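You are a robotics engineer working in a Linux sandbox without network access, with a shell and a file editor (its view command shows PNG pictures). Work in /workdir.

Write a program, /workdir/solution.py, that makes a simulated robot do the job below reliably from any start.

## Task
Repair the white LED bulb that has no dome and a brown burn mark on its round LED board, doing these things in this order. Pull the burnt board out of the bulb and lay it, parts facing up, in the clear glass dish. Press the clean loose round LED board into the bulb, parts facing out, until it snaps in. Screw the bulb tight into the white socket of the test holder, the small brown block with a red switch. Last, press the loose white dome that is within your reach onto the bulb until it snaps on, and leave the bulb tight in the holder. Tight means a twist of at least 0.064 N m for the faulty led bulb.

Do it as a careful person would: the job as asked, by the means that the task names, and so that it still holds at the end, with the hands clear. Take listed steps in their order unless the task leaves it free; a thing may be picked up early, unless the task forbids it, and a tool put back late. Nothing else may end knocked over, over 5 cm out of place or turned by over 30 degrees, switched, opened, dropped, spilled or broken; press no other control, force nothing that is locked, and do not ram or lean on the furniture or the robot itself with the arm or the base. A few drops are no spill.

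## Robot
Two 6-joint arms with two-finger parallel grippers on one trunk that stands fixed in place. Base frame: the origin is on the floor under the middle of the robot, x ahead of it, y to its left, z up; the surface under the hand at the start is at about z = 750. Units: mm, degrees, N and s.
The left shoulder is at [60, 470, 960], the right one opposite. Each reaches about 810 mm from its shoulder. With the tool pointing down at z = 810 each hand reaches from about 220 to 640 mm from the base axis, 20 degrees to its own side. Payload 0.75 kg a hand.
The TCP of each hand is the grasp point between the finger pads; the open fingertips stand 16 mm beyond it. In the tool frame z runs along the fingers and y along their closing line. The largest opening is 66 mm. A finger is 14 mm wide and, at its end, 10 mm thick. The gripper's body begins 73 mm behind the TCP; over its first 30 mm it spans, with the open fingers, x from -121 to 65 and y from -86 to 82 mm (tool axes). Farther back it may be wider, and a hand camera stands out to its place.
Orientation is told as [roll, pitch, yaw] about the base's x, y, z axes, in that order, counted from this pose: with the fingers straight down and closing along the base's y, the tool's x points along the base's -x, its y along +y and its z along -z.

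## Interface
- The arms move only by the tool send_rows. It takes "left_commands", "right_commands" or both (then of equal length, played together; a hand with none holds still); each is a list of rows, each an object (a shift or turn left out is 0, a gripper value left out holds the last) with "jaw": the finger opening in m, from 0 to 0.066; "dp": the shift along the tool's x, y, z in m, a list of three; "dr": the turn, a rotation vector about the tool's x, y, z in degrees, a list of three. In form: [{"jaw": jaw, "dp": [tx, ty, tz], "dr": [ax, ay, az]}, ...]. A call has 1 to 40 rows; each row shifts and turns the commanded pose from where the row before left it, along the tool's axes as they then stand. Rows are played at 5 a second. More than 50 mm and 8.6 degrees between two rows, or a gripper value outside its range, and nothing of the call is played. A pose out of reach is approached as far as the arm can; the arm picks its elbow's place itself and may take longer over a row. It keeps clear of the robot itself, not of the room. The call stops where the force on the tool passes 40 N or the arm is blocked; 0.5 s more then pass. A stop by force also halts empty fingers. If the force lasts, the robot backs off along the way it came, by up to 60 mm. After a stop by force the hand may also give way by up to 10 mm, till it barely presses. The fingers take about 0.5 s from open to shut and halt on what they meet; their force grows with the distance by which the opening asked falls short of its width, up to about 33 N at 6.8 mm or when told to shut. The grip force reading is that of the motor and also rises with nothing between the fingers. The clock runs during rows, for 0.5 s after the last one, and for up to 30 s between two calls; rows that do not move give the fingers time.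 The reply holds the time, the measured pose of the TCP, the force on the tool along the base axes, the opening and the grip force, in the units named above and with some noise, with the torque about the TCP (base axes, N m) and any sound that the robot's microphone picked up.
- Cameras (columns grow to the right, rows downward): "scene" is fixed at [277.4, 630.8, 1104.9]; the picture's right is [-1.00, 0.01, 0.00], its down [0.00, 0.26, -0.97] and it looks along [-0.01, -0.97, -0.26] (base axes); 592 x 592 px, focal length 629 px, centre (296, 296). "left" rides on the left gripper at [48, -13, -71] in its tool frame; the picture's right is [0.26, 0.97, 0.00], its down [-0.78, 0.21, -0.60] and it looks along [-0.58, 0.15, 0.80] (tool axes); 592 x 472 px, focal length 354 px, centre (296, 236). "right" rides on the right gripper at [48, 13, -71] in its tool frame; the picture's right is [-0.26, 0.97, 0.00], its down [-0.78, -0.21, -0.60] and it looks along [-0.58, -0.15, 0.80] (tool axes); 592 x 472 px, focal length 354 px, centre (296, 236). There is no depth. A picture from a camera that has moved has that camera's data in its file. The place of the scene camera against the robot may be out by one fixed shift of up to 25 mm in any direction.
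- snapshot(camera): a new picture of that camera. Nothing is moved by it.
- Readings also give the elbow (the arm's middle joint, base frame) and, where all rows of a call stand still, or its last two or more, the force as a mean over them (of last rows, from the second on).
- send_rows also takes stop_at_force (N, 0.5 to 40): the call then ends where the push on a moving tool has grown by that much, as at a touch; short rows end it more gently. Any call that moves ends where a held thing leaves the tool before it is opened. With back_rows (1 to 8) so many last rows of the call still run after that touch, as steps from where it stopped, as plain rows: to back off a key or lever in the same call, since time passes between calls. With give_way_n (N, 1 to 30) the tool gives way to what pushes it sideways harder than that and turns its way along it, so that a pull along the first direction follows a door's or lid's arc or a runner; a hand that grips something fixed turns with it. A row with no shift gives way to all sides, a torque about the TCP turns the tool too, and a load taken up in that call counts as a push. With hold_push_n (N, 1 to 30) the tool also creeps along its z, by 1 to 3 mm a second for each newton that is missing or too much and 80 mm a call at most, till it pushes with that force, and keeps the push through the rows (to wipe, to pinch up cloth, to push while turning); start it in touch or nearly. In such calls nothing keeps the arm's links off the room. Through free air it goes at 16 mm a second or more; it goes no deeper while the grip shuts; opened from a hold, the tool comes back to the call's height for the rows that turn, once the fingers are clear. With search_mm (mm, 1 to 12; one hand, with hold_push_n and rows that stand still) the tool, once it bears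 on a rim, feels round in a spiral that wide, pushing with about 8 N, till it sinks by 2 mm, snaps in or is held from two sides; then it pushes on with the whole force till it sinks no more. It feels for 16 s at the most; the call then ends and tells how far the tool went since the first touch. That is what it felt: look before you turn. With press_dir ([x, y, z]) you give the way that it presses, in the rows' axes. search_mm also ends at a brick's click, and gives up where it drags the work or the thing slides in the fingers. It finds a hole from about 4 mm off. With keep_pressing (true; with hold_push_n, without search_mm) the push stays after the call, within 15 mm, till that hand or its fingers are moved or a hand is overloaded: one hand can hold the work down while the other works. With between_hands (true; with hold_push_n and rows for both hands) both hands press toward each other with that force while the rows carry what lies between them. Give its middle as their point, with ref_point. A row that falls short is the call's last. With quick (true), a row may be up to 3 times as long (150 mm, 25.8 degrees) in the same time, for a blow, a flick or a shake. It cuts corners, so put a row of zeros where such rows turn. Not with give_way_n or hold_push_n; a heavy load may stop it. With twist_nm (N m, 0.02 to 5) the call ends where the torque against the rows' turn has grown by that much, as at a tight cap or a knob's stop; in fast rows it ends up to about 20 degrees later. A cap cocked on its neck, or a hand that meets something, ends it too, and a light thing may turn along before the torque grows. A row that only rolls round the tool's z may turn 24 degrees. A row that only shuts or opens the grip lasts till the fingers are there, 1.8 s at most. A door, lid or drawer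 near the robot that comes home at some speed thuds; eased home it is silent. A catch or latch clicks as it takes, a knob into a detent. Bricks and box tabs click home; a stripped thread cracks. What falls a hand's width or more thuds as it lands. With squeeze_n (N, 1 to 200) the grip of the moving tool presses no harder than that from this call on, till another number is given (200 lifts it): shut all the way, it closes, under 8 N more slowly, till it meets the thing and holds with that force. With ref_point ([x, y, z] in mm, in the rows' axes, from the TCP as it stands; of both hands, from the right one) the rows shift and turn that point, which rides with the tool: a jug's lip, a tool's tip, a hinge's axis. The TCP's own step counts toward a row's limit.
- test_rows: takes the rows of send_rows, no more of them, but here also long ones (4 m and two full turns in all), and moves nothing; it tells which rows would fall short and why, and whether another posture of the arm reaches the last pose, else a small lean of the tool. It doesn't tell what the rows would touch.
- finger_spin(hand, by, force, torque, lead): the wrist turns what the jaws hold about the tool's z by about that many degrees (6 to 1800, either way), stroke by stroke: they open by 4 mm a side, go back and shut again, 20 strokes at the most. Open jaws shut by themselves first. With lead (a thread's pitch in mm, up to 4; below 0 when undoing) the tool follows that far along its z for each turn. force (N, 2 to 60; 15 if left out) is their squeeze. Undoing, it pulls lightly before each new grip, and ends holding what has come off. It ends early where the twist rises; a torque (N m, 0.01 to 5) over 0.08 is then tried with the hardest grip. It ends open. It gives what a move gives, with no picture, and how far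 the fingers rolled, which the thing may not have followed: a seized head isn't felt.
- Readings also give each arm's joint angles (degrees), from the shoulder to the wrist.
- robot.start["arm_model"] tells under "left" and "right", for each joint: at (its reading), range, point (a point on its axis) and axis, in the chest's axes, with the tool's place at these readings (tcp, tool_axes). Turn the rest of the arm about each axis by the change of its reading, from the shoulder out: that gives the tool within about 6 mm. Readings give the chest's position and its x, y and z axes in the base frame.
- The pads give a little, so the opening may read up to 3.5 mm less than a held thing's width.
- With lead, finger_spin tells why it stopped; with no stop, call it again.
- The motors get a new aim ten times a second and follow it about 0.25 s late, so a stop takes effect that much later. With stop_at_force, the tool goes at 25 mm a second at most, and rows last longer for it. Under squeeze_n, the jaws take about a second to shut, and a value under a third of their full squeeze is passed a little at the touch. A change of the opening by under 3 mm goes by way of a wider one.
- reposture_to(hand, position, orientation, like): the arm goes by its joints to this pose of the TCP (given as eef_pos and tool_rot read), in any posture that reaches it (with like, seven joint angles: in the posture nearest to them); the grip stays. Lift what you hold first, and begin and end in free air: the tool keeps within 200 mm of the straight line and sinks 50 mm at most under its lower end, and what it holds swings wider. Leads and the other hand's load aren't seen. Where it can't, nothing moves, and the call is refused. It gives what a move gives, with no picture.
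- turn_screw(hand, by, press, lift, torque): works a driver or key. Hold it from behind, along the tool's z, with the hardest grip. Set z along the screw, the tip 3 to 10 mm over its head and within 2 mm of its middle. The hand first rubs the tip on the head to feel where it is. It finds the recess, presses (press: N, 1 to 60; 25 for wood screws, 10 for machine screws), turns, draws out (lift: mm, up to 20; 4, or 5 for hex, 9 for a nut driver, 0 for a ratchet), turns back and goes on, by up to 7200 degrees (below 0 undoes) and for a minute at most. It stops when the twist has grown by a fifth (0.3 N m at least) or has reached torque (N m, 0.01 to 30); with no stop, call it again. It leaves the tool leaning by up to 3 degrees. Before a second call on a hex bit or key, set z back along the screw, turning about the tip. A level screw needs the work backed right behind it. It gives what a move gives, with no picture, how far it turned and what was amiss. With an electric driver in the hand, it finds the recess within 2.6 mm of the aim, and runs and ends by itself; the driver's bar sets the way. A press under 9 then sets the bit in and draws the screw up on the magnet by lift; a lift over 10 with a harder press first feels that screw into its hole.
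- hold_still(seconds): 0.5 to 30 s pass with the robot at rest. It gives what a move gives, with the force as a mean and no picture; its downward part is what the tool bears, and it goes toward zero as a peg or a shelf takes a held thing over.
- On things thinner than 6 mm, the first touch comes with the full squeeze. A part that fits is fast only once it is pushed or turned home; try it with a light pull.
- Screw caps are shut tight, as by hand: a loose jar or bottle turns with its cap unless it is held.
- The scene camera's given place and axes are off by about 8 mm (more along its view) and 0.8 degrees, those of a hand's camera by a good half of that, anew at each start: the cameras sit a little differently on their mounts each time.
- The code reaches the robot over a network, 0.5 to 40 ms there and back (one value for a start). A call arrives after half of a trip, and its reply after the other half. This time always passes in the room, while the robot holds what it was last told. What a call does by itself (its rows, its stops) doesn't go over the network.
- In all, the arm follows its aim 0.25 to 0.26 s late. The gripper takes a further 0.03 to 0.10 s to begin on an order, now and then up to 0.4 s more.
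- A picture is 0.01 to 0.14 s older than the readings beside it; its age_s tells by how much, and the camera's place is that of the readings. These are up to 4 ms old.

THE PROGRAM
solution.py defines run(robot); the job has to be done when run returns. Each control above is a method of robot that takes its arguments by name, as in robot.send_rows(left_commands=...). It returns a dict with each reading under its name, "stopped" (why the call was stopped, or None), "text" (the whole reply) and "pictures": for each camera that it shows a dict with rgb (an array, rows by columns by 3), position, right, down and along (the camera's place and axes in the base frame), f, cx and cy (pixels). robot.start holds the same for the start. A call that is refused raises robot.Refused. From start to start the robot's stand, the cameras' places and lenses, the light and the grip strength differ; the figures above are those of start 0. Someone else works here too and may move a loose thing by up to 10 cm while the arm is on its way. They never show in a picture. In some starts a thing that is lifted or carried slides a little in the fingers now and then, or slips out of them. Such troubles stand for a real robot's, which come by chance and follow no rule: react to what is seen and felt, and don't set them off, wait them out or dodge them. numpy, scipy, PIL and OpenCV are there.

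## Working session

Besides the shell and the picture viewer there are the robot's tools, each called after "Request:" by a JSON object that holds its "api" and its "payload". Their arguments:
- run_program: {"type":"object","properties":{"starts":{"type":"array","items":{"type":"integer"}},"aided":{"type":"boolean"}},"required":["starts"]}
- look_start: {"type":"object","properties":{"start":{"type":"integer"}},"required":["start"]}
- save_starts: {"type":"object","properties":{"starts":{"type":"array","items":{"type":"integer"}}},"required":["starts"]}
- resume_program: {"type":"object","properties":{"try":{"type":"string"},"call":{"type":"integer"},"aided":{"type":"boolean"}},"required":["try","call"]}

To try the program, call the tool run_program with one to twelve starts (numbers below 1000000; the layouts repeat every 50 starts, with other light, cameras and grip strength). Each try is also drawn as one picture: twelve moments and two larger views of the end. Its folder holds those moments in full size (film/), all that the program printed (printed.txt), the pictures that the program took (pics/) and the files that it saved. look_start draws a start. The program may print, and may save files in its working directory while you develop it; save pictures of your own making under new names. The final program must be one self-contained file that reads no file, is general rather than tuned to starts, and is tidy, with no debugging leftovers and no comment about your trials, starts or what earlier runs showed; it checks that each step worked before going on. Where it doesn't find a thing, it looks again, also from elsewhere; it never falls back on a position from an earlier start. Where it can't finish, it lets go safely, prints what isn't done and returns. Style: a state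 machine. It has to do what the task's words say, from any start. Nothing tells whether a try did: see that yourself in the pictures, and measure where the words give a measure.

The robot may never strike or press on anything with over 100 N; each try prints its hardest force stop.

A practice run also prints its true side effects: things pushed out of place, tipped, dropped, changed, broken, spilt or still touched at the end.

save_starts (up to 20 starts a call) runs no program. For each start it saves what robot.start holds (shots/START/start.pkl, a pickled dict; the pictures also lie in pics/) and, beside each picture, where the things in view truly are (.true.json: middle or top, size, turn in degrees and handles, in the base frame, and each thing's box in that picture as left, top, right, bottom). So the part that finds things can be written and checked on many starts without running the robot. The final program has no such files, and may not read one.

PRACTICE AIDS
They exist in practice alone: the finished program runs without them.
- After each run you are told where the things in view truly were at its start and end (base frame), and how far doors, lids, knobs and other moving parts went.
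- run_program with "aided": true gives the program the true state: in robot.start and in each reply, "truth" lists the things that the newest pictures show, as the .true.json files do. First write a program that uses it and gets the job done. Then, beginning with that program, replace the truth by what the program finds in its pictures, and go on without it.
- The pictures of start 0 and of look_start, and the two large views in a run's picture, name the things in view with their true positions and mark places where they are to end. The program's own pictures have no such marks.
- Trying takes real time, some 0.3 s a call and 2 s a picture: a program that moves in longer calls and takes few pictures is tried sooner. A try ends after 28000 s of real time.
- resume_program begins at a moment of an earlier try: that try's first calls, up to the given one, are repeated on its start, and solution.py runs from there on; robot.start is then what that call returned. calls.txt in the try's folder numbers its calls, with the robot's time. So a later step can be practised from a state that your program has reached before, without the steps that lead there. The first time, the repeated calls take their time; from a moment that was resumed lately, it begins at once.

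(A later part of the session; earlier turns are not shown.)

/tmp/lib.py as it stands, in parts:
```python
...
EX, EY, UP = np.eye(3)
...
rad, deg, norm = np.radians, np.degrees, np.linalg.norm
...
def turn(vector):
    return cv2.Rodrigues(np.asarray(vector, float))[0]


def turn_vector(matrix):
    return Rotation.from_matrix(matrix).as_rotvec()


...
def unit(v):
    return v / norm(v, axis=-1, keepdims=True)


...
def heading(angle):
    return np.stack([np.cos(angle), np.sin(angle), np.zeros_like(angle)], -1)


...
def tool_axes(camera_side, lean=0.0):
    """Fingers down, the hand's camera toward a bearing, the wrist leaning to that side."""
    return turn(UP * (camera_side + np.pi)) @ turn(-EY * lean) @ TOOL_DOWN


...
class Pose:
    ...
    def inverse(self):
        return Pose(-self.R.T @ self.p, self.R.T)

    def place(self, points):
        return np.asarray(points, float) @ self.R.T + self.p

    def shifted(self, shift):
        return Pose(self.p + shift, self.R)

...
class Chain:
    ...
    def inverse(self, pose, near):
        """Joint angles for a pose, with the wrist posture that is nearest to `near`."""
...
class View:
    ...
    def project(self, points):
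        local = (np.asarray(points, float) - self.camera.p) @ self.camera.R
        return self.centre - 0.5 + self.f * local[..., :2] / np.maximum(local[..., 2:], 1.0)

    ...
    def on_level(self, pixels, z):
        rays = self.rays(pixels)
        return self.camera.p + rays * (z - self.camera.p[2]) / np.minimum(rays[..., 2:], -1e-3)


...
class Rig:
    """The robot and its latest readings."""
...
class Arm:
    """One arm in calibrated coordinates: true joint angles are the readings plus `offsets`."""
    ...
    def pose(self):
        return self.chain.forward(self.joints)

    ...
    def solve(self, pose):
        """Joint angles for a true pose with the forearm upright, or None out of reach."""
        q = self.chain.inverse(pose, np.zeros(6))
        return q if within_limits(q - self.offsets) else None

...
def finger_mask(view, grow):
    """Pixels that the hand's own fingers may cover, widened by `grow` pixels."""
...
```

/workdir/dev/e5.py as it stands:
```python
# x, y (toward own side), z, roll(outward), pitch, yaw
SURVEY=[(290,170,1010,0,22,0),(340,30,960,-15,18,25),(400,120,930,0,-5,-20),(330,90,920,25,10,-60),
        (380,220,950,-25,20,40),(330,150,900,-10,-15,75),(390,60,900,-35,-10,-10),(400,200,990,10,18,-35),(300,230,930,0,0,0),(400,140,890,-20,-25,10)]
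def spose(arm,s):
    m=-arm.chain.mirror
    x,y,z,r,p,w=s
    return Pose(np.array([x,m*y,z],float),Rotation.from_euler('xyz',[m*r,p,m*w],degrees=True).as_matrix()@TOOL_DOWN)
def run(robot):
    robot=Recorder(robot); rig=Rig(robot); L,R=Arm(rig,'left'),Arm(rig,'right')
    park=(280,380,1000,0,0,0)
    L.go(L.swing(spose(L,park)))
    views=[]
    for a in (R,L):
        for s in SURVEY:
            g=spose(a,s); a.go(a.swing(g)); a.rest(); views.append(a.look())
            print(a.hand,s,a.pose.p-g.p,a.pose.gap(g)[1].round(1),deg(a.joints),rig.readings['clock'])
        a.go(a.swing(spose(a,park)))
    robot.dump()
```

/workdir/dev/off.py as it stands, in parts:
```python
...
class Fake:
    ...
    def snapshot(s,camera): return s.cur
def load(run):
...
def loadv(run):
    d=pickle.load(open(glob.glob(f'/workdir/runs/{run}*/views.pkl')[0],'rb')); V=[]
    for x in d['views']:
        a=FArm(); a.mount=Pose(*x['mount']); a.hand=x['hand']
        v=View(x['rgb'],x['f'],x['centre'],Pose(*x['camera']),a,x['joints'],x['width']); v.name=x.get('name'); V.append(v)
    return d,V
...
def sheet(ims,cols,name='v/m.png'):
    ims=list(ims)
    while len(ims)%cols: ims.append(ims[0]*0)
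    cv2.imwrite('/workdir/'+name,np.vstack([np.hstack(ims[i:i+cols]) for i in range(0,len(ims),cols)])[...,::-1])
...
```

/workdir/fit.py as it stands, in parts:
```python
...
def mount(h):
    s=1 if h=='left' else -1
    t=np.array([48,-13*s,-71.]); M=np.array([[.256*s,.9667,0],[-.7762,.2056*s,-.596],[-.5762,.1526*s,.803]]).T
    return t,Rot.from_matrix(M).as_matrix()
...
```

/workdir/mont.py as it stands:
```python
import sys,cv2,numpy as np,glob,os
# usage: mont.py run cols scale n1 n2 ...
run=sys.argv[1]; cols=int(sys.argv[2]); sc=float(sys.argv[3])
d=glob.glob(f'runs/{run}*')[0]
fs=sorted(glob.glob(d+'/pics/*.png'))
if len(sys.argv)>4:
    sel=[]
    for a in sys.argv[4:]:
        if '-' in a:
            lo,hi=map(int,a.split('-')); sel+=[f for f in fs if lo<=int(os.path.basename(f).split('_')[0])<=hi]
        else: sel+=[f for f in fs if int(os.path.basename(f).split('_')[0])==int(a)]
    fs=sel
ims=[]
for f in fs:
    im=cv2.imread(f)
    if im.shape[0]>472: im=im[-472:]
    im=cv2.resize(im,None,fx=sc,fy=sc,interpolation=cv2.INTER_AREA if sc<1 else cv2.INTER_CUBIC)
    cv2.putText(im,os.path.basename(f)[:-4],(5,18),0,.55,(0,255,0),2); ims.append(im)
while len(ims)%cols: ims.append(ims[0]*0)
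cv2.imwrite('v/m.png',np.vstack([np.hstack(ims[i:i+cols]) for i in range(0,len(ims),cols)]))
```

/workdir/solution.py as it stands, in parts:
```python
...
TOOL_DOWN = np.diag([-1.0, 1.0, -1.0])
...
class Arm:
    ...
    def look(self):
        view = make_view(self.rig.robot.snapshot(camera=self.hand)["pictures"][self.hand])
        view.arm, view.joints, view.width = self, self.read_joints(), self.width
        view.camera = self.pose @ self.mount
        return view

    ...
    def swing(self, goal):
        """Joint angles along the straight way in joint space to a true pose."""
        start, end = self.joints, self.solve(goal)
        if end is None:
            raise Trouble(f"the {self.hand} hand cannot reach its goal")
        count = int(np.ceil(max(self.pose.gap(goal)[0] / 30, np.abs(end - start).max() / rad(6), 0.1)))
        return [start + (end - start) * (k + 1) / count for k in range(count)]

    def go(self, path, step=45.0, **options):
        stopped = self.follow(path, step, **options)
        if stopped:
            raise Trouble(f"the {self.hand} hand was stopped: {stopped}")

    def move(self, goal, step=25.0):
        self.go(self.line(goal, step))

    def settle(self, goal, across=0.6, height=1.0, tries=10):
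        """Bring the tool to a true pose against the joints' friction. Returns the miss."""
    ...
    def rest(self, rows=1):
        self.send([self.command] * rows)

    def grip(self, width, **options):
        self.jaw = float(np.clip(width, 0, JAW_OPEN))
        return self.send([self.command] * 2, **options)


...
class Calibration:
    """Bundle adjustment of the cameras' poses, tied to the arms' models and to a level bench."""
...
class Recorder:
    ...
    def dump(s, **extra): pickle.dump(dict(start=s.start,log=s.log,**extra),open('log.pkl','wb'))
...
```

View /workdir/v/m.png

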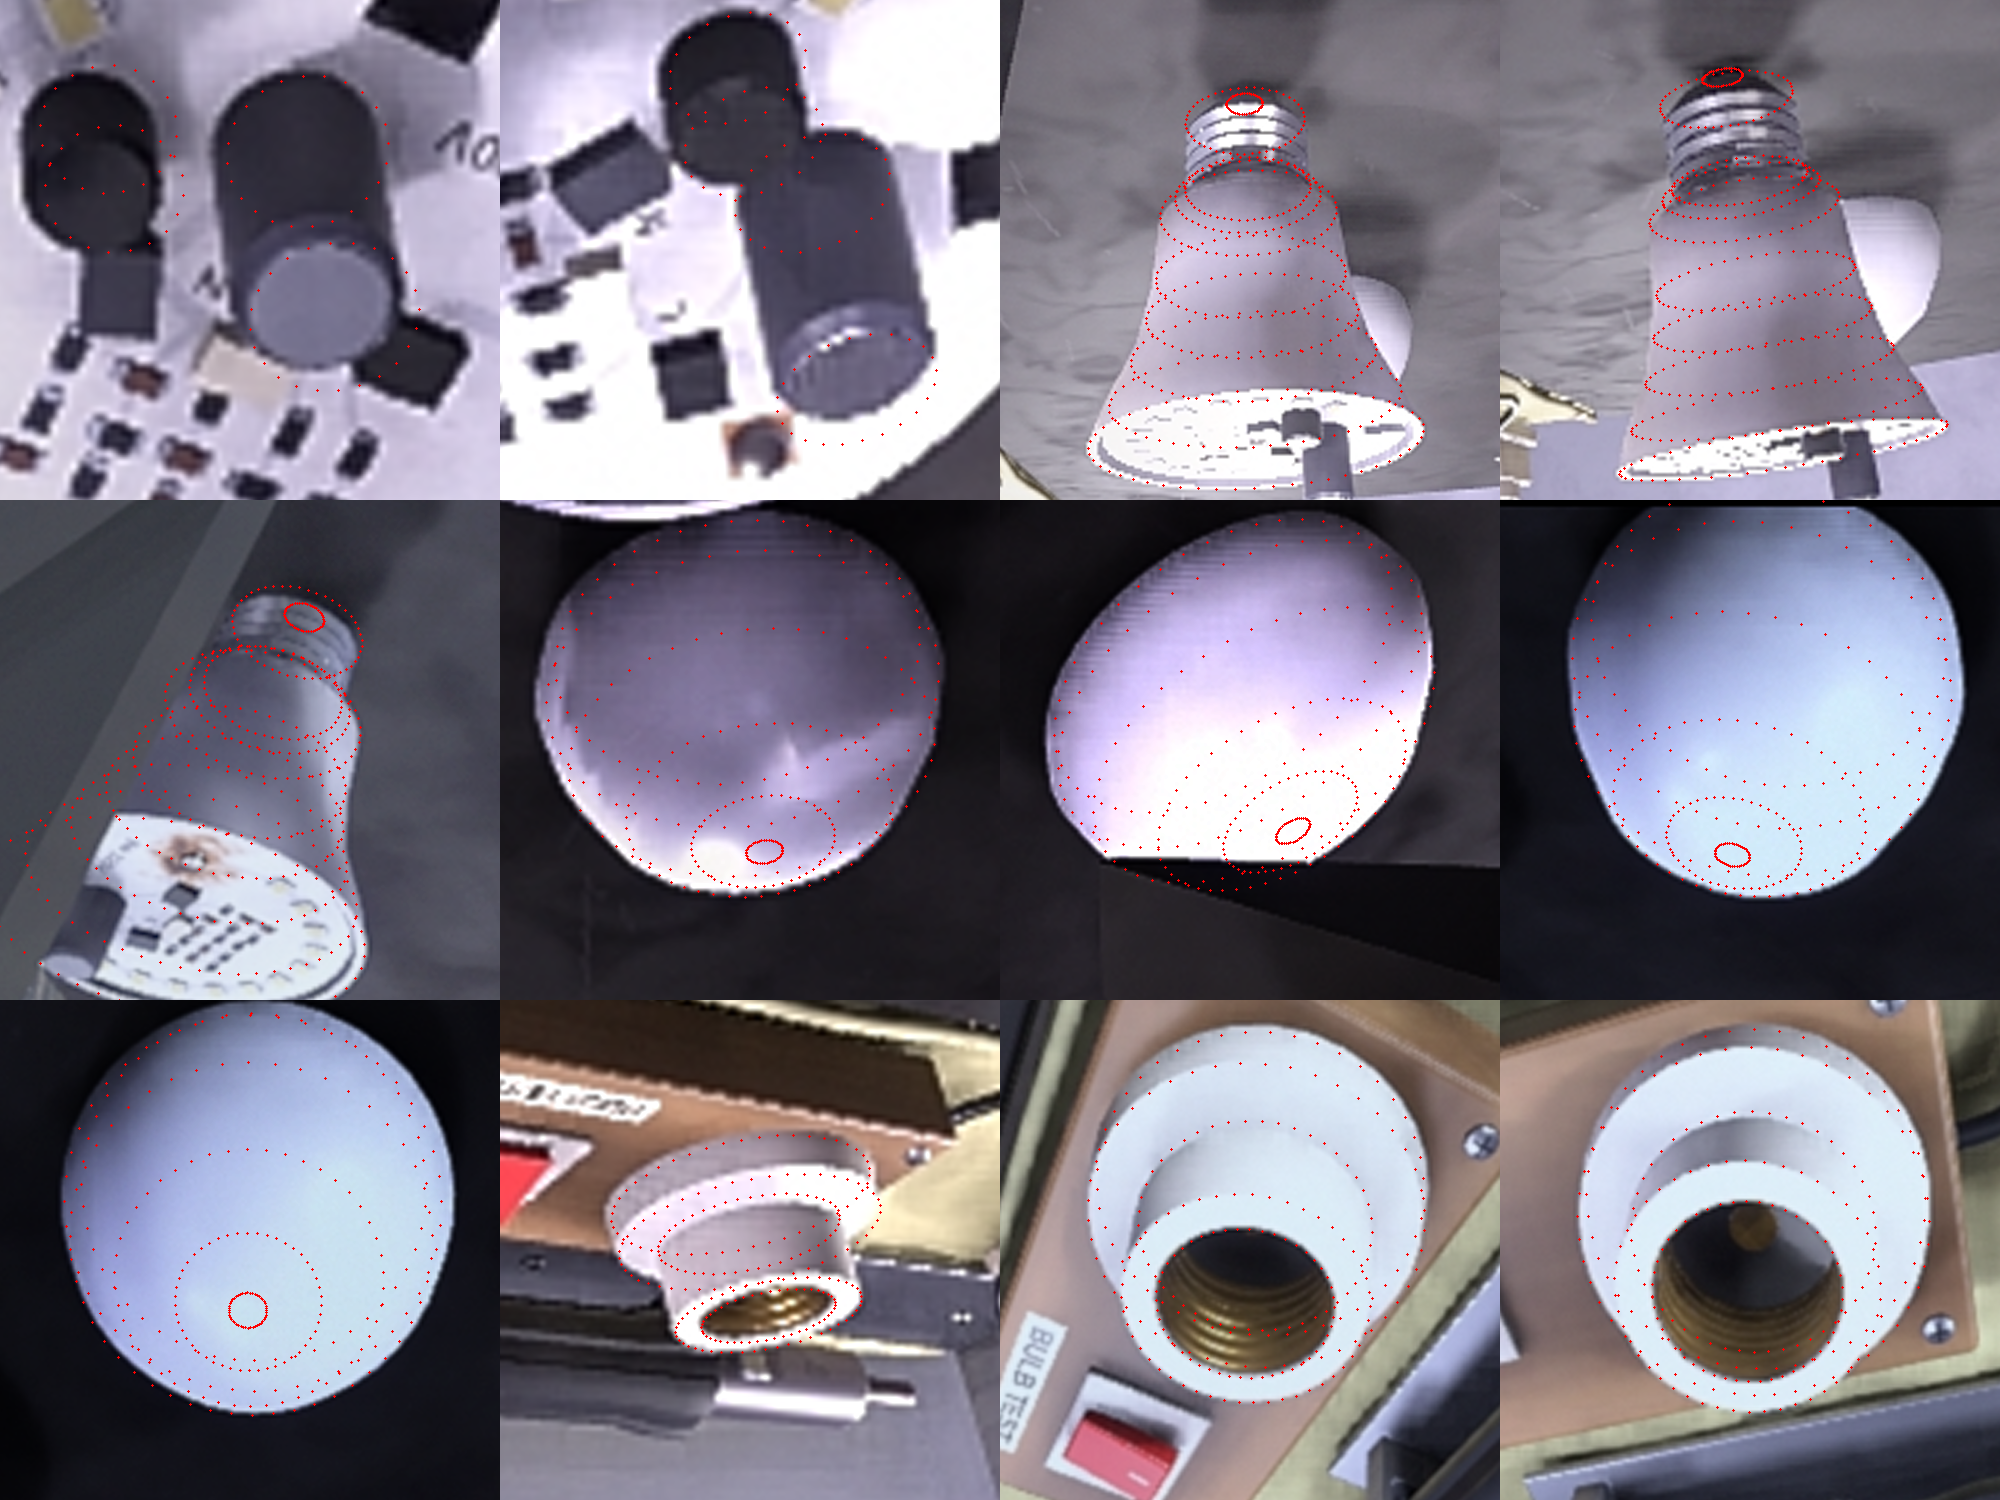

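```bash
cd /workdir && cat > t.py <<'EOF'
import sys; sys.path.insert(0,'dev')
from off import *
d,V=loadv('009_start0')
ims=[]
for i in (38,41,42,43,44,45):
    im=(255*(V[i].rgb/255.)**.7).astype(np.uint8).copy(); ims.append(im)
    for x in range(0,592,50): im[::4,x]=(0,255,0)
    for y in range(0,472,50): im[y,::4]=(0,255,0)
sheet(ims,3)
EOF
python3 t.py
```

```text
(no output)
```

View /workdir/v/m.png

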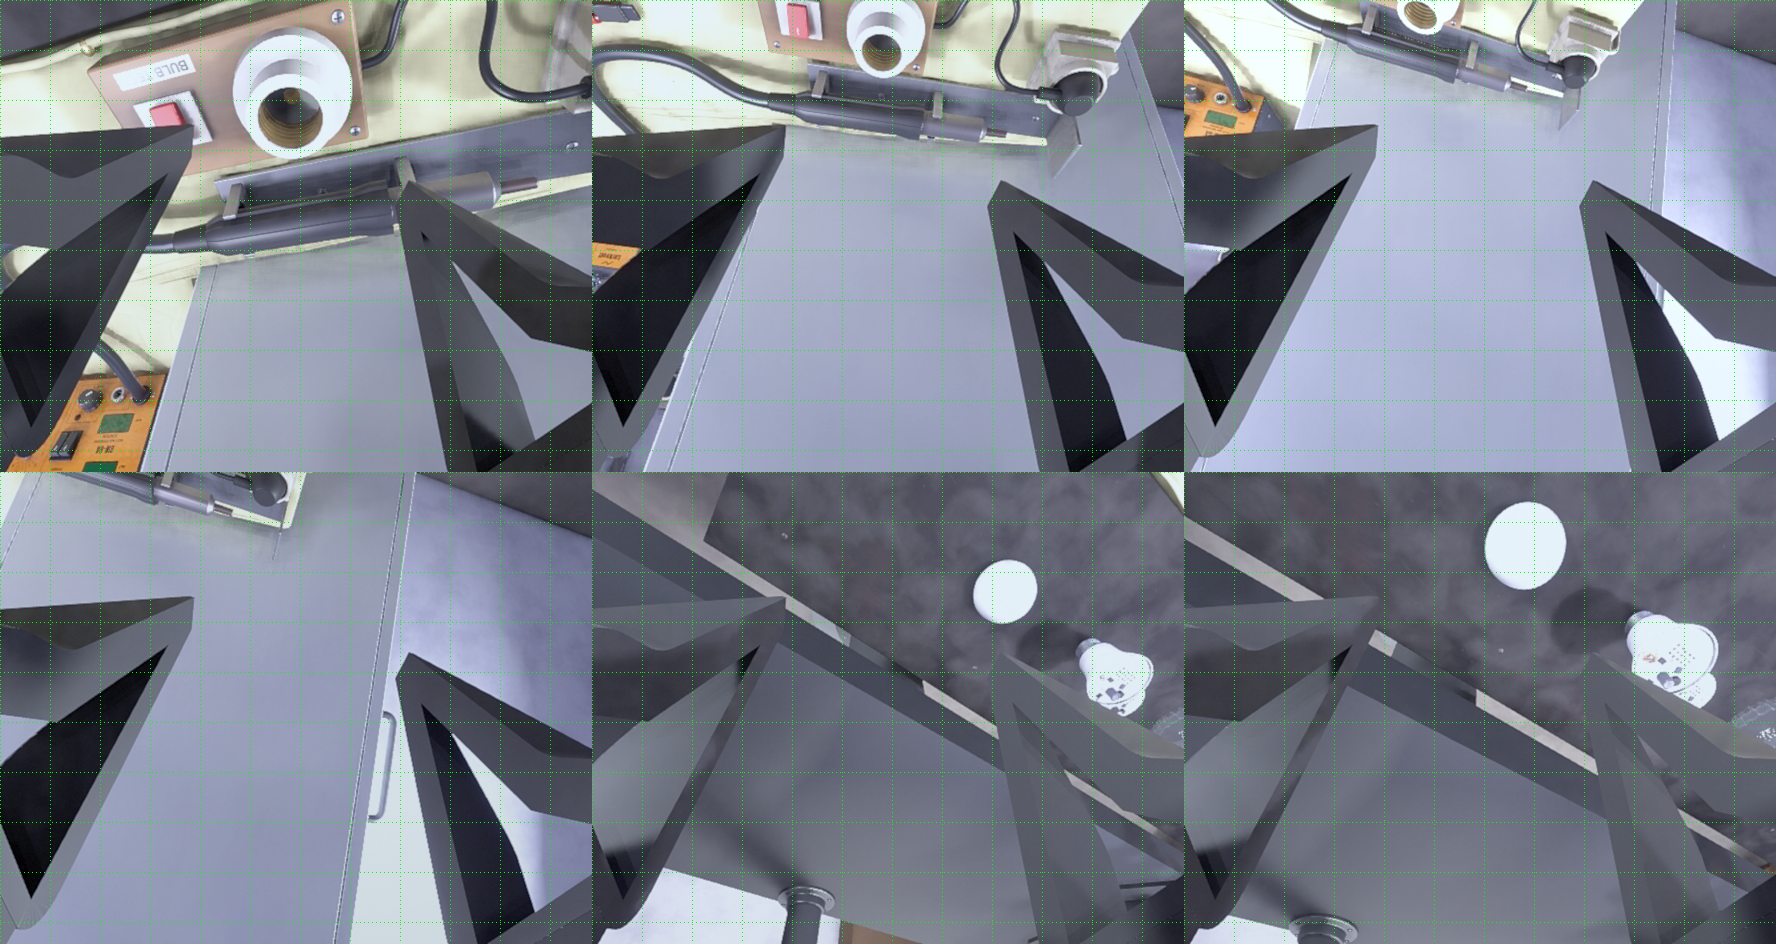

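```bash
cd /workdir && cat > t.py <<'EOF'
import sys; sys.path.insert(0,'dev')
from off import *
d,V=loadv('009_start0')
print('cabinet',V[38].on_level([[202,268],[395,233]],749),V[41].on_level([[1040-592,146]],749),V[43].on_level([[290,526-472]],749))
for z in (790,800,810,820,833,850):
  print(z,'plat top',V[44].on_level([[780-592,644-472],[1000-592,768-472]],z)[:,0],V[45].on_level([[1347-1184,686-472],[1605-1184,820-472]],z)[:,0],
   'bottom',V[44].on_level([[925-592,695-472]],z)[:,0],V[45].on_level([[1476-1184,706-472]],z)[:,0])
print('bench edge',V[44].on_level([[925-592,681-472],[704-592,542-472]],749))
print(V[44].camera.p,V[45].camera.p)
EOF
python3 t.py
```

```text
cabinet [[633.69  25.83 749.  ]
 [628.25 187.84 749.  ]] [[613.73 314.44 749.  ]] [[603.84 327.05 749.  ]]
790 plat top [152.53 151.32] [142.8  136.99] bottom [185.74] [187.85]
800 plat top [158.59 157.42] [150.74 145.16] bottom [190.74] [194.01]
810 plat top [164.64 163.51] [158.69 153.33] bottom [195.73] [200.16]
820 plat top [170.7  169.61] [166.63 161.51] bottom [200.72] [206.31]
833 plat top [178.57 177.53] [176.95 172.13] bottom [207.22] [214.31]
850 plat top [188.86 187.89] [190.46 186.03] bottom [215.71] [224.77]
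bench edge [[181.17  63.03 749.  ]
 [183.8  326.31 749.  ]]
[ 341.99  231.92 1102.85] [ 342.72  132.08 1041.69]
```

```bash
cd /workdir && cat > t.py <<'EOF'
import sys; sys.path.insert(0,'dev')
from off import *
f=Fake('008_start0'); rig=Rig(f); L,R=Arm(rig,'left'),Arm(rig,'right')
def boxes(width,side):
    w=width/2
    b=[((-28,-86,-100),(22,86,-73)),((-30,-35,-215),(25,35,-100)),((-70,-23,-145),(-30,23,-112)),((-121,-23,-145),(-70,23,-100)),((22,side*13-10,-88),(65,side*13+10,-68))]
    for s in(-1,1):
        for (x0,x1,t,z0,z1) in ((-5,12,6,2,16),(-12,17,11,-16,2),(-22,23,18,-34,-16),(-32,27,26,-73,-34)):
            b.append(((x0,min(s*w,s*(w+t)),z0),(x1,max(s*w,s*(w+t)),z1)))
    return np.array(b,float)
def pts(b):
    P=[]
    for lo,hi in b:
        P.append(np.stack(np.meshgrid(*[np.linspace(l,h,int(np.ceil((h-l)/20))+1) for l,h in zip(lo,hi)]),-1).reshape(-1,3))
    return np.vstack(P)
def dist(P,pose,b):
    Q=pose.inverse().place(P)[:,None]; return norm(np.maximum(np.maximum(b[:,0]-Q,Q-b[:,1]),0),axis=2).min()
bl,br=boxes(37,-1),boxes(30,1); pl,pr=pts(bl),pts(br)
for B in ([320,-50],[420,50]):
  B=np.r_[B,750.]
  print(B)
  for lam,h in((50,36),(55,36),(60,36),(65,38)):
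    for bet in (90,110,130,150):
        Rl=tool_axes(rad(bet),rad(lam)); PL=Pose(B+[0,0,h]-Rl@[3.5,0,6],Rl); q=L.solve(PL)
        W=PL.place(pl)
        dome=B+[-10,120,0]; dd=np.hypot(np.maximum(norm(W[:,:2]-dome[:2],axis=1)-29,0),np.maximum(W[:,2]-787,0)).min()
        plat=np.hypot(np.maximum(W[:,0]-185,0),np.maximum(W[:,2]-836,0)).min()
        out=[]
        for sig,lr in((-72,0),(-72,15),(-72,25),(-90,25),(-90,35),(108,-15),(108,-25),(90,-25)):
            Rr=tool_axes(rad(sig),rad(lr)); PR=Pose(B+[-12,-2.6,73+2]-Rr@[3.5,0,16],Rr)
            dmin=min(min(dist(PR.shifted(UP*u).place(pr),PL,bl),dist(W,PR.shifted(UP*u),br)) for u in (0,20,40))
            out.append(f"{dmin:3.0f}{'' if R.solve(PR) is not None else '!':1}")
        print(lam,bet,'table %.0f dome %.0f plat %.0f'%(W[:,2].min()-750,dd,plat),None if q is None else deg(q).round(),' '.join(out))
EOF
python3 t.py
```

```text
[320. -50. 750.]
50 90 table 23 dome 0 plat 49 [-55.  53.  84.  87. -26. -62.]   0    0    0    0    5    0    0    0 
50 110 table 23 dome 11 plat 23 [-61.  51.  90.  34. -12. -27.]   0    0    0    0    0    0    0    0 
50 130 table 23 dome 25 plat 10 [-68.  51.  89. -59. -16.  46.]   0    0    0    0    0    0    0    0 
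50 150 table 23 dome 31 plat 12 [ -74.   55.   81.   84.   32. -115.]   0    0    0    0    0    0    0    0 
55 90 table 23 dome 0 plat 49 [-54.  54.  86.  73. -30. -48.]   0    0    2    4    8    0    0    0 
55 110 table 23 dome 6 plat 21 [-61.  52.  92.  22. -20. -16.]   0    0    2    0    1    0    0    0 
55 130 table 23 dome 20 plat 6 [-69.  52.  91. -43. -23.  30.]   0    0    0    0    0    0    0    0 
55 150 table 23 dome 29 plat 8 [-75.  56.  83. -85. -36.  54.]   0    0    0    0    0    0    0    0 
60 90 table 20 dome 0 plat 49 [-53.  56.  88.  64. -36. -38.]   0    0   11    9   10    0    6    9 
60 110 table 20 dome 6 plat 20 [-61.  53.  94.  18. -28. -11.]   0    0    6    3    4    0    6    3 
60 130 table 20 dome 16 plat 4 [-69.  54.  93. -35. -30.  22.]   0    0    1    0    0    0    1    0 
60 150 table 20 dome 22 plat 4 [-76.  57.  84. -76. -40.  45.]   0    0    0    0    0    0    0    0 
65 90 table 14 dome 0 plat 49 [-52.  57.  89.  57. -41. -31.]   0    3   12    9   11    4   12    9 
65 110 table 14 dome 6 plat 19 [-60.  54.  96.  15. -36.  -8.]   0    2    7    4    5    5    7    4 
65 130 table 14 dome 13 plat 2 [-70.  55.  94. -30. -37.  17.]   0    1    3    0    0    1    3    0 
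65 150 table 14 dome 18 plat 0 [-77.  59.  85. -69. -45.  38.]   0    0    0    0    0    0    0    0 
[420.  50. 750.]
50 90 table 23 dome 0 plat 149 [-36.  53.  84. -81.  39. 120.]   0!   0    0    0    5    0    0    0 
50 110 table 23 dome 11 plat 122 [-42.  49.  94.  67. -23. -46.]   0!   0    0    0    0    0    0    0 
50 130 table 23 dome 25 plat 109 [-49.  48.  97.   2. -15.  -2.]   0!   0    0    0    0    0    0    0 
50 150 table 23 dome 31 plat 96 [-57.  49.  94. -65. -22.  45.]   0!   0    0    0    0    0    0    0 
55 90 table 23 dome 0 plat 149 [-35.  54.  86. -90.  42. 129.]   0!   0    2    4    8    0    0    0 
55 110 table 23 dome 6 plat 121 [-41.  50.  96.  55. -29. -34.]   0!   0    2    0    1    0    0    0 
55 130 table 23 dome 20 plat 103 [-49.  49. 100.   2. -23.  -1.]   0!   0    0    0    0    0    0    0 
55 150 table 23 dome 29 plat 77 [-57.  50.  96. -52. -28.  32.]   0!   0    0    0    0    0    0    0 
60 90 table 20 dome 0 plat 149 [-34.  56.  87.  83. -46. -44.]   0!   0   11    9   10    0    6    9 
60 110 table 20 dome 6 plat 120 [-40.  52.  98.  48. -36. -26.]   0!   0    6    3    4    0    6    3 
60 130 table 20 dome 16 plat 89 [-49.  50. 102.   1. -32.  -1.]   0!   0    1    0    0    0    1    0 
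60 150 table 20 dome 22 plat 60 [-58.  51.  98. -45. -35.  24.]   0!   0    0    0    0    0    0    0 
65 90 table 14 dome 0 plat 149 [-33.  58.  87.  78. -51. -38.]   0!   3   12    9   11    4   12    9 
65 110 table 14 dome 6 plat 119 [-40.  53.  99.  43. -42. -21.]   0!   2    7    4    5    5    7    4 
65 130 table 14 dome 13 plat 78 [-49.  52. 103.   1. -40.  -1.]   0!   1    3    0    0    1    3    0 
65 150 table 14 dome 18 plat 44 [-59.  53.  99. -40. -42.  19.]   0!   0    0    0    0    0    0    0 
```

```bash
cd /workdir && cat > src/d_vision.py <<'EOF'


# ---------------------------------------------------------------------------
# The parts. A board's frame lies on its upper face with the notch toward -x;
# the bulb's and the socket's lie in their rims, the dome's in its opening.
# ---------------------------------------------------------------------------
BOARD_RADIUS, BOARD_THICKNESS = 26.4, 2.0
NOTCH_END, NOTCH_HALF_WIDTH = -19.3, 2.8
CAPACITOR, CAPACITOR_RADIUS, CAPACITOR_HEIGHT = np.array([-12.0, -2.6, 0.0]), 4.0, 11.3
INDUCTOR = np.array([-8.9, -12.3, 0.0])
BULB_RADIUS, BULB_MOUTH, BULB_HEIGHT, BOARD_DEPTH = 29.2, 27.7, 73.0, 1.2
SOCKET_RADIUS, SOCKET_BORE, SOCKET_HEIGHT = 19.5, 14.0, 50.0
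DOME_RADIUS, DOME_SKIRT, DOME_HEIGHT = 29.0, 4.0, 37.0


def ring(radius, z=0.0, count=90, dark_outside=True):
    """Rows of (point, direction toward the dark side) on a circle."""
    out = heading(np.arange(count) * 2 * np.pi / count)
    return np.hstack([radius * out + z * UP, out if dark_outside else -out])


def board_edges(z=0.0):
    rim = ring(BOARD_RADIUS, z)
    rim = rim[(rim[:, 0] > 0) | (np.abs(rim[:, 1]) > NOTCH_HALF_WIDTH + 1)]
    sides = [[x, side * NOTCH_HALF_WIDTH, z, 0, -side, 0]
             for side in (-1, 1) for x in np.linspace(NOTCH_END - 1, 1.5 - BOARD_RADIUS, 6)]
    return np.vstack([rim, sides, [[NOTCH_END, y, z, -1, 0, 0] for y in (-1.5, 0, 1.5)]])


BOARD_EDGES = board_edges()
RIM_EDGES = np.vstack([ring(BULB_RADIUS), ring(BULB_MOUTH, dark_outside=False)])
BULB_EDGES = np.vstack([RIM_EDGES, board_edges(-BOARD_DEPTH)])
SOCKET_EDGES = np.vstack([ring(SOCKET_BORE, dark_outside=False), ring(SOCKET_RADIUS, count=45)])


# ---------------------------------------------------------------------------
# Fitting outlines to pictures
# ---------------------------------------------------------------------------
def lightness(view):
    grey = view.rgb.astype(np.float32).mean(2)
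    return cv2.GaussianBlur(np.sqrt(grey + 4), (0, 0), 0.6)


def sample(image, pixels):
    return ndimage.map_coordinates(image, [pixels[..., 1], pixels[..., 0]], order=1, cval=np.nan)


def find_edges(view, light, points, darkward, pose, reach):
    """Near each outline point, the step from light to dark: (pixel, normal, strength)."""
    pixels = view.project(pose.place(points))
    along = view.project(pose.place(points + 0.1 * np.cross(UP, darkward))) - pixels
    across = view.project(pose.place(points + 0.1 * darkward)) - pixels
    normals = unit(along[:, ::-1] * [1, -1])
    normals *= np.sign((normals * across).sum(1))[:, None]
    span = max(1.5, reach * view.f / norm(pose.p - view.camera.p))
    steps = np.arange(-span - 1, span + 1.01, 0.5)
    profiles = sample(light, pixels[:, None] + steps[:, None] * normals[:, None])
    drop = profiles[:, :-2] - profiles[:, 2:]
    whole = np.isfinite(drop).all(1)
    drop = np.nan_to_num(drop)
    best = np.clip((drop * (1 - 0.4 * (steps[1:-1] / span) ** 2)).argmax(1), 1, drop.shape[1] - 2)
    before, peak, after = (drop[np.arange(len(drop)), best + k] for k in (-1, 0, 1))
    fine = np.clip((after - before) / np.maximum(2 * (2 * peak - before - after), 1e-6), -1, 1)
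    found = pixels + (steps[best + 1] + 0.5 * fine)[:, None] * normals
    return found, normals, np.where(whole, np.clip(peak - 0.3, 0, 1), np.nan)


def fit_outline(views, edges, guess, spread, reaches=(3.0, 2.0, 1.0, 0.7), hidden=None):
    """The pose that lays an outline on the pictures' edges, and the share of it that they bear out.

    `spread` tells how far the guess may be out: x, y, z in mm, then turns about them in degrees.
    """
    lights = [np.where(finger_mask(view, 4), np.nan, lightness(view)) for view in views]
    spread = np.r_[spread[:3], rad(spread[3:])]
    change = np.zeros(6)

    def moved(values):
        return Pose(guess.p + values[:3], turn(values[3:]) @ guess.R)

    for reach in reaches:
        seen = []
        for view, light in zip(views, lights):
            rows = edges(view, moved(change)) if callable(edges) else edges
            found, normals, strength = find_edges(view, light, rows[:, :3], rows[:, 3:], moved(change), reach)
            use = np.isfinite(strength)
            seen.append((view, rows[use, :3], found[use], normals[use], strength[use]))
        strength = np.concatenate([entry[4] for entry in seen])
        if len(strength) < 15:
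            return guess, 0.0

        def misses(values):
            pose = moved(values)
            return np.concatenate([((view.project(pose.place(points)) - found) * normals).sum(1)
                                   for view, points, found, normals, _ in seen])

        for _ in range(6):
            miss = misses(change)
            slope = np.stack([misses(change + 1e-4 * e) - miss for e in np.eye(6)], 1) / 1e-4
            weight = strength / (1 + (miss / (0.7 * reach)) ** 2) ** 2 / 0.8 ** 2
            normal = slope.T @ (weight[:, None] * slope) + np.diag(spread ** -2)
            change -= np.linalg.solve(normal, slope.T @ (weight * miss) + change / spread ** 2)
    return moved(change), float(np.mean((strength > 0.2) & (np.abs(misses(change)) < 1.0)))
EOF
cat > t.py <<'EOF'
import sys; sys.path.insert(0,'dev')
from off import *
d,V=loadv('009_start0')
nb=np.array([298.69,-154.4,750.76]); B=np.array([319.9,-54.5,821.3]); S=np.array([498.9,144.35,798.2])
rng=np.random.default_rng(0)
for name,c,E,idx in (('new',nb,BOARD_EDGES,range(24,28)),('bulb',B,BULB_EDGES,range(28,35)),('sock',S,SOCKET_EDGES,range(38,42))):
    for sp in ([3,3,3,.01,.01,5],[3,3,3,5,5,5]):
      for i in [[i] for i in idx]+[idx]:
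        p,s=fit_outline([V[k] for k in i],E,Pose(c+rng.normal(size=3)*.7,turn(UP*rad(3))),np.array(sp,float))
        print(name,i,p.p-c,deg(turn_vector(p.R)),round(s,2))
EOF
python3 t.py
```

```text
new [24] [-0.04 -0.12  0.53] [ 0.    0.   -0.56] 0.99
new [25] [-0.12 -0.45  0.39] [ 0.    0.   -0.58] 0.97
new [26] [ 0.13 -0.53  0.35] [ 0.    0.   -0.78] 0.98
new [27] [-0.55  0.07  1.08] [-0.    0.   -0.53] 0.98
new range(24, 28) [ 0.03 -0.05  0.05] [ 0.   -0.   -0.99] 0.92
new [24] [-0.01 -0.1   0.48] [ 0.08  0.43 -0.34] 0.99
new [25] [-0.13 -0.47  0.43] [ 0.09  0.12 -0.56] 0.97
new [26] [ 0.15 -0.34  0.19] [ 0.3   0.36 -0.34] 0.98
new [27] [-0.55  0.07  1.22] [-0.25  0.41 -0.47] 1.0
new range(24, 28) [ 0.06  0.01 -0.06] [ 0.5   0.1  -0.92] 0.91
bulb [28] [ 0.09  0.07 -0.09] [ 0.    0.   -0.64] 0.97
bulb [29] [ 0.08  0.01 -0.21] [ 0.    0.   -0.52] 0.99
bulb [30] [0.07 0.42 0.  ] [-0.    0.   -0.61] 0.83
bulb [31] [-0.19  0.1  -0.05] [-0.    0.   -0.48] 1.0
bulb [32] [-0.35  0.84  0.56] [-0.    0.   -0.76] 0.96
bulb [33] [-0.28  0.36  1.1 ] [-0.    0.   -0.83] 0.84
bulb [34] [-0.83  0.8   0.84] [-0.    0.   -0.39] 0.89
bulb range(28, 35) [-0.    0.07 -0.07] [ 0.   0.  -0.5] 0.69
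bulb [28] [ 0.12  0.11 -0.13] [ 0.01  0.36 -0.41] 0.97
bulb [29] [-0.01 -0.07 -0.07] [ 0.07  0.29 -0.4 ] 0.99
bulb [30] [0.08 0.28 0.13] [-0.14  0.33 -0.18] 0.83
bulb [31] [-0.2   0.1  -0.01] [-0.13  0.07 -0.46] 1.0
bulb [32] [-0.32  0.85  0.52] [-0.25  0.18 -0.78] 0.97
bulb [33] [-0.47  0.57  1.35] [-0.11  0.32 -1.09] 0.85
bulb [34] [-0.84  0.75  0.77] [-0.16  0.22 -0.55] 0.89
bulb range(28, 35) [ 0.02  0.06 -0.04] [ 0.04  0.21 -0.52] 0.71
sock [38] [ 0.02  0.07 -0.13] [-0.  0.  3.] 0.86
sock [39] [-0.06 -0.14 -0.55] [0. 0. 3.] 0.86
sock [40] [ 0.06 -0.01 -0.35] [-0.  0.  3.] 0.9
sock [41] [ 0.99 -0.28 -1.19] [-0.    0.    3.01] 0.89
sock range(38, 42) [ 0.    0.03 -0.24] [-0.    0.    2.75] 0.87
sock [38] [-0.06  0.14  0.06] [-0.72  0.35  3.01] 0.86
sock [39] [-0.22  0.3   0.  ] [0.81 0.25 3.  ] 0.88
sock [40] [-0.21 -0.02 -0.03] [-0.31  0.33  3.  ] 0.9
sock [41] [ 0.65 -0.24 -0.69] [-0.16  0.48  3.01] 0.89
sock range(38, 42) [ 0.    0.03 -0.23] [-0.11  0.14  3.01] 0.87
```

```bash
cd /workdir && cat > dev/rec.py <<'EOF'


# ---- development recorder
import pickle, os, glob, sys
np.set_printoptions(precision=1, suppress=True, linewidth=220)
class Recorder:
    def __init__(s, robot): s.r=robot; s.start=robot.start; s.Refused=robot.Refused; s.n=0; s.T={t['name']:t for t in robot.start.get('truth',[])}; s.verbose=False
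    def __getattr__(s, n):
        def f(**k):
            s.n+=1
            r=getattr(s.r,n)(**k); s.T.update({t['name']:t for t in r.get('truth',[])})
            open('replies.txt','a').write(f"#{s.n} {n} { {a:(b if not a.endswith('commands') else len(b)) for a,b in k.items()} }\n{r.get('text','')}\n")
            return r
        return f
class P_(pickle.Pickler):
    def persistent_id(s,o):
        if isinstance(o,Recorder): return 'robot'
        if isinstance(o,type) and globals().get(o.__name__) is o and o.__module__==Pose.__module__: return o.__name__
def save(robot,name,obj):
    with open(f'{name}.pkl','wb') as f: P_(f).dump((robot.n,robot.T,obj))
    print('saved',name,'at call',robot.n)
def restore(robot,run,name):
    class U_(pickle.Unpickler):
        def persistent_load(s,i): return robot if i=='robot' else globals()[i]
    robot.n,robot.T,obj=U_(open(glob.glob(f'/workdir/runs/{run}*/{name}.pkl')[0],'rb')).load()
    return obj
def tr(robot,*names):
    return ' '.join(f"{n.split()[0][:3]}{n.split()[-1]}={robot.T[n]['centre']} t{robot.T[n].get('tilt')} y{robot.T[n].get('yaw')}" for n in names)
EOF
cat > dev/e7.py <<'EOF'
SURVEY=[(290,170,1010,0,22,0),(340,30,960,-15,18,25),(400,120,930,0,-5,-20),(330,90,920,25,10,-60),
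        (380,220,950,-25,20,40),(330,150,900,-10,5,65),(390,60,900,-35,0,-10),(400,200,990,10,25,-35),(300,230,930,0,0,0),(400,140,890,-20,-25,10)]
def spose(arm,s):
    m=-arm.chain.mirror
    x,y,z,r,p,w=s
    return Pose(np.array([x,m*y,z],float),Rotation.from_euler('xyz',[m*r,p,m*w],degrees=True).as_matrix()@TOOL_DOWN)
park=(280,380,1000,0,0,0)
def survey(robot):
    rig=Rig(robot); L,R=Arm(rig,'left'),Arm(rig,'right')
    L.go(L.swing(spose(L,park)))
    views=[]
    for a in (R,L):
        for s in SURVEY:
            g=spose(a,s); a.go(a.swing(g)); a.rest(); views.append(a.look())
        a.go(a.swing(spose(a,park)))
    c=Calibration([L,R],views)
    print('table',c.table,deg(L.offsets),deg(R.offsets),L.mount.p,R.mount.p)
    save(robot,'cal',(rig,L,R,c.table,views))
    return rig,L,R,c.table,views
TIP=np.array([3.45,0,16])
def find(views,edges,guess):
    best=[]
    for dx in (-6,-3,0,3,6):
        for dy in (-6,-3,0,3,6):
            best.append(fit_outline(views,edges,guess.shifted([dx,dy,0]),np.array([3,3,1,.01,.01,3])))
    return max(best,key=lambda b:b[1])
def sound(rig): return [l for l in rig.readings['text'].splitlines() if 'sound' in l.lower() or 'click' in l.lower() or 'hear' in l.lower()]
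def run(robot):
    robot=Recorder(robot)
    rig,L,R,table,views=survey(robot)
    B=Pose(np.r_[robot.T['faulty led bulb']['centre'][:2],table+73])
    Rm=tool_axes(rad(-72),rad(15))
    def grasp(B,h): return Pose(B.place(CAPACITOR+UP*(h-BOARD_DEPTH))-Rm@TIP,Rm)
    g=grasp(B,55); R.go(R.swing(g)); R.rest(); v=R.look()
    B,s=find([v],BULB_EDGES,B); print(B.p,s)
    R.jaw=26; print(R.settle(grasp(B,20))); R.move(grasp(B,3),3); print(R.settle(grasp(B,3)),R.force); R.look()
    R.grip(0); print(rig.readings['text']); R.look(); robot.snapshot(camera='scene'); print(tr(robot,'faulty led bulb','faulty led board'))
    save(robot,'grip',(rig,L,R,table,B))
    p0=R.pose
    R.move(p0.shifted(UP*25),4); print(R.pose.p-p0.p,R.force,R.width,sound(rig)); R.look(); robot.snapshot(camera='scene'); print(tr(robot,'faulty led bulb','faulty led board'))
    R.move(p0.shifted(UP*4),3); print(R.settle(p0)); R.look(); robot.snapshot(camera='scene'); print(tr(robot,'faulty led bulb','faulty led board'))
    R.grip(26); R.move(p0.shifted(UP*50),4); R.look(); robot.snapshot(camera='scene'); print(tr(robot,'faulty led bulb','faulty led board'))
EOF
cat src/[a-d]_*.py dev/rec.py dev/e7.py > solution.py
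```

```text
(no output)
```

Request:
{"api": "run_program", "payload": {"starts": [0], "aided": true}}

```text
start 0: the program ran to its end; ended at 109 s after 91 calls; force stops 0; side effects: none; picture: runs/010_start0/film.png
truly, at the start (base frame, mm): faulty led bulb middle [320.0, -50.0, 786.0], turned -90.0 degrees; faulty led board middle [320.0, -50.0, 827.0], turned -90.0 degrees; glass dish middle [320.0, -250.0, 763.0], turned -90.0 degrees; bulb test holder middle [497.0, 120.0, 775.0], turned -90.0 degrees; bulb diffuser middle [310.0, 70.0, 768.0], turned -90.0 degrees; black crocodile clip middle [473.0, -139.0, 754.0], turned 176.0 degrees; new led board middle [300.0, -150.0, 757.0], turned -90.0 degrees; green hook clip lead middle [571.0, -250.0, 752.0]; green hook clip middle [489.0, -95.0, 753.0], turned 99.0 degrees; yellow hook clip lead middle [575.0, -247.0, 752.0]; bulb test switch middle [496.0, 86.0, 778.0], turned to -12.0 degrees (shut -12.0, open 12.0); red hook clip middle [515.0, -104.0, 753.0], turned 103.0 degrees; yellow hook clip middle [501.0, -93.0, 753.0], turned 96.0 degrees; red hook clip lead middle [584.0, -249.0, 752.0]; black tester clip middle [546.0, -390.0, 755.0], turned -56.0 degrees; black crocodile clip lead middle [591.0, -233.0, 753.0]
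truly, at the end (base frame, mm): faulty led bulb middle [319.0, -50.0, 786.0], turned -90.0 degrees; faulty led board middle [319.0, -50.0, 827.0], turned -90.0 degrees; bulb test holder middle [497.0, 120.0, 775.0], turned -90.0 degrees; new led board middle [300.0, -150.0, 757.0], turned -90.0 degrees; bulb diffuser middle [310.0, 70.0, 768.0], turned -90.0 degrees; black crocodile clip middle [473.0, -139.0, 754.0], turned 176.0 degrees; green hook clip middle [489.0, -95.0, 753.0], turned 99.0 degrees; yellow hook clip middle [501.0, -93.0, 753.0], turned 96.0 degrees; red hook clip middle [515.0, -104.0, 753.0], turned 103.0 degrees; usb lead socket middle [527.0, -76.0, 754.0], turned 95.0 degrees; bulb test switch middle [496.0, 86.0, 778.0], turned to -12.0 degrees (shut -12.0, open 12.0); red lead plug middle [537.0, -105.0, 754.0], turned 104.0 degrees; bulb test holder plug middle [515.0, 302.0, 781.0], turned 0.0 degrees; bulb test holder cord middle [491.0, 229.0, 767.0]; hot air hose middle [636.0, -91.0, 765.0]; hot air wand middle [574.0, 160.0, 780.0], turned 90.0 degrees
truly, parts that move: bulb test switch turns from -12 (shut) to 12 (open) degrees: -12 at the start, -12 to -12 on the way, -12 at the end
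table 749.5080846575033 [-0.9  0.4 -0.2  0.7 -1.8 -2.4] [-0.2  0.1  0.1 -1.4  1.  -0.4] [ 49.5 -15.  -82.3] [ 44.4  10.5 -72.6]
saved cal at call 63
[319.8 -54.3 822.4] 0.9866666666666667
[ 0.2  0.2 -0. ]
[-0.3 -0.4 -0.5] [ 5.2  5.8 -3.3]
clock: 99.1
left_eef_pos: [275.9, 382.2, 1000.6]
left_tool_rot: [-0.8, -0.3, 0.3]
left_ft_force: [4.8, -2.2, -1.3]
left_mean force: [4.4, -1.96, -0.76]
left_moment: [-0.04, -0.1, 0.01]
left_width: 66.0
left_grip_force: 0.1
left_joint angles: [21.6, -23.1, 0.0, 124.4, 0.6, 78.1, 21.7]
left_elbow: [2.4, 494.2, 1258.5]
right_eef_pos: [307.0, -51.0, 843.7]
right_tool_rot: [-0.3, -16.3, 107.1]
right_ft_force: [6.8, 8.7, -0.2]
right_mean force: [6.77, 7.74, -0.81]
right_moment: [-0.1, 0.2, 0.03]
right_width: 6.7
right_grip_force: 32.8
right_joint angles: [54.3, 28.5, 0.0, 93.6, 16.9, 48.8, -63.0]
right_elbow: [177.4, -312.3, 1193.2]
right joints allow a turn about the tool's z of: [230.0, -110.0]
chest position: [0.0, 0.0, 960.0]
chest axes: [[1.0, 0.0, 0.0], [0.0, 1.0, 0.0], [0.0, 0.0, 1.0]]
faubulb=[320.0, -50.0, 787.0] t0 y-90.0 fauboard=[320.0, -50.0, 827.0] t0 y-90.0
saved grip at call 79
[-1.3 -1.5 21.2] [ -1.1  -2.  -10.7] 6.7 []
faubulb=[318.0, -52.0, 808.0] t0 y-90.0 fauboard=[318.0, -52.0, 848.0] t0 y-90.0
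[ 0.4 -0.4  0.3]
faubulb=[319.0, -50.0, 786.0] t0 y-90.0 fauboard=[319.0, -50.0, 827.0] t0 y-90.0
faubulb=[319.0, -50.0, 786.0] t0 y-90.0 fauboard=[319.0, -50.0, 827.0] t0 y-90.0
```

```bash
cd /workdir && python3 mont.py 010_start0 4 0.7 64-91
```

```text
(no output)
```

View /workdir/v/m.png

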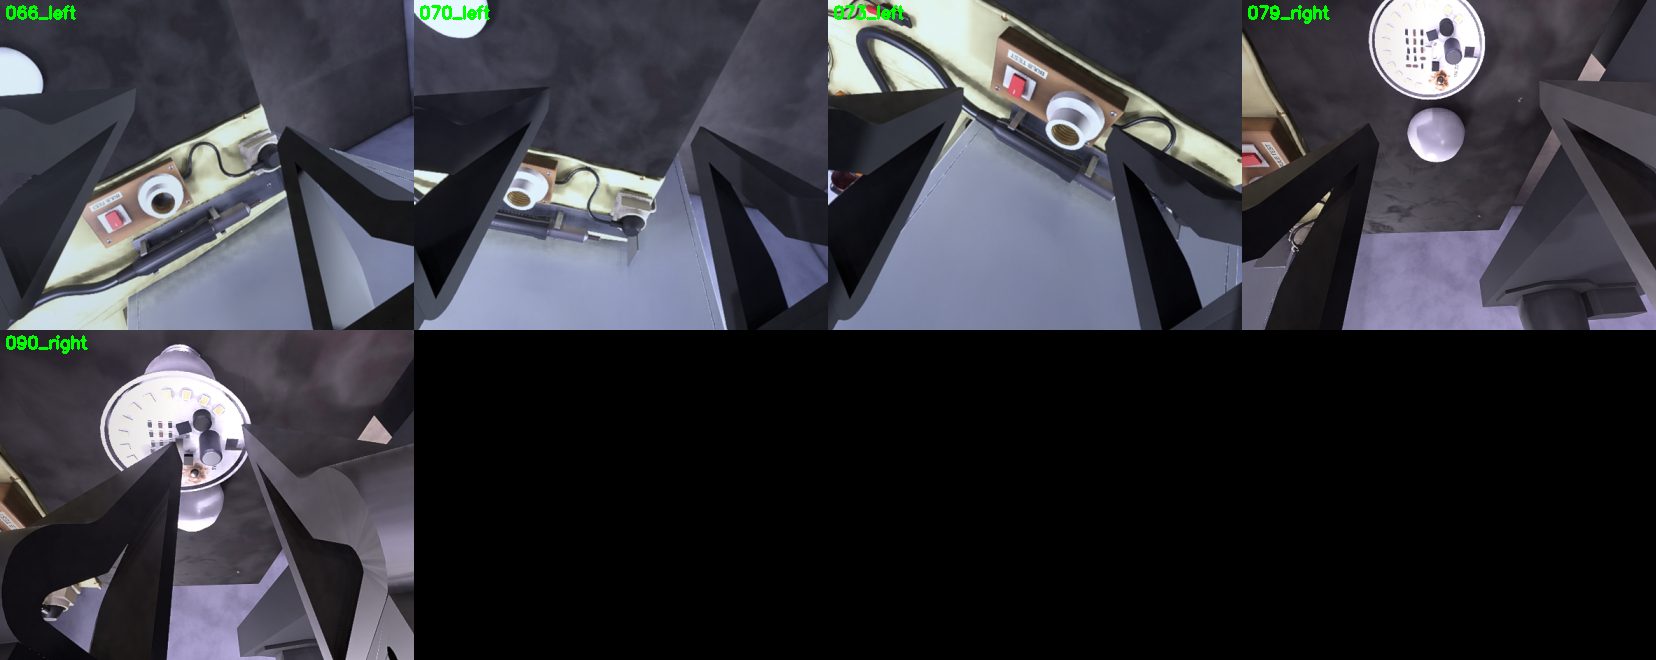

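```bash
cd /workdir && python3 - <<'EOF'
s=open('mont.py').read()
s=s.replace("if len(sys.argv)>4:","if len(sys.argv)>4 and sys.argv[4][0]=='L':\n    a=sys.argv[4][1:].split(':'); fs=fs[-int(a[0]):(-int(a[1]) if len(a)>1 else None)]\nelif len(sys.argv)>4:")
open('mont.py','w').write(s)
EOF
python3 mont.py 010_start0 4 0.7 L8
```

```text
(no output)
```

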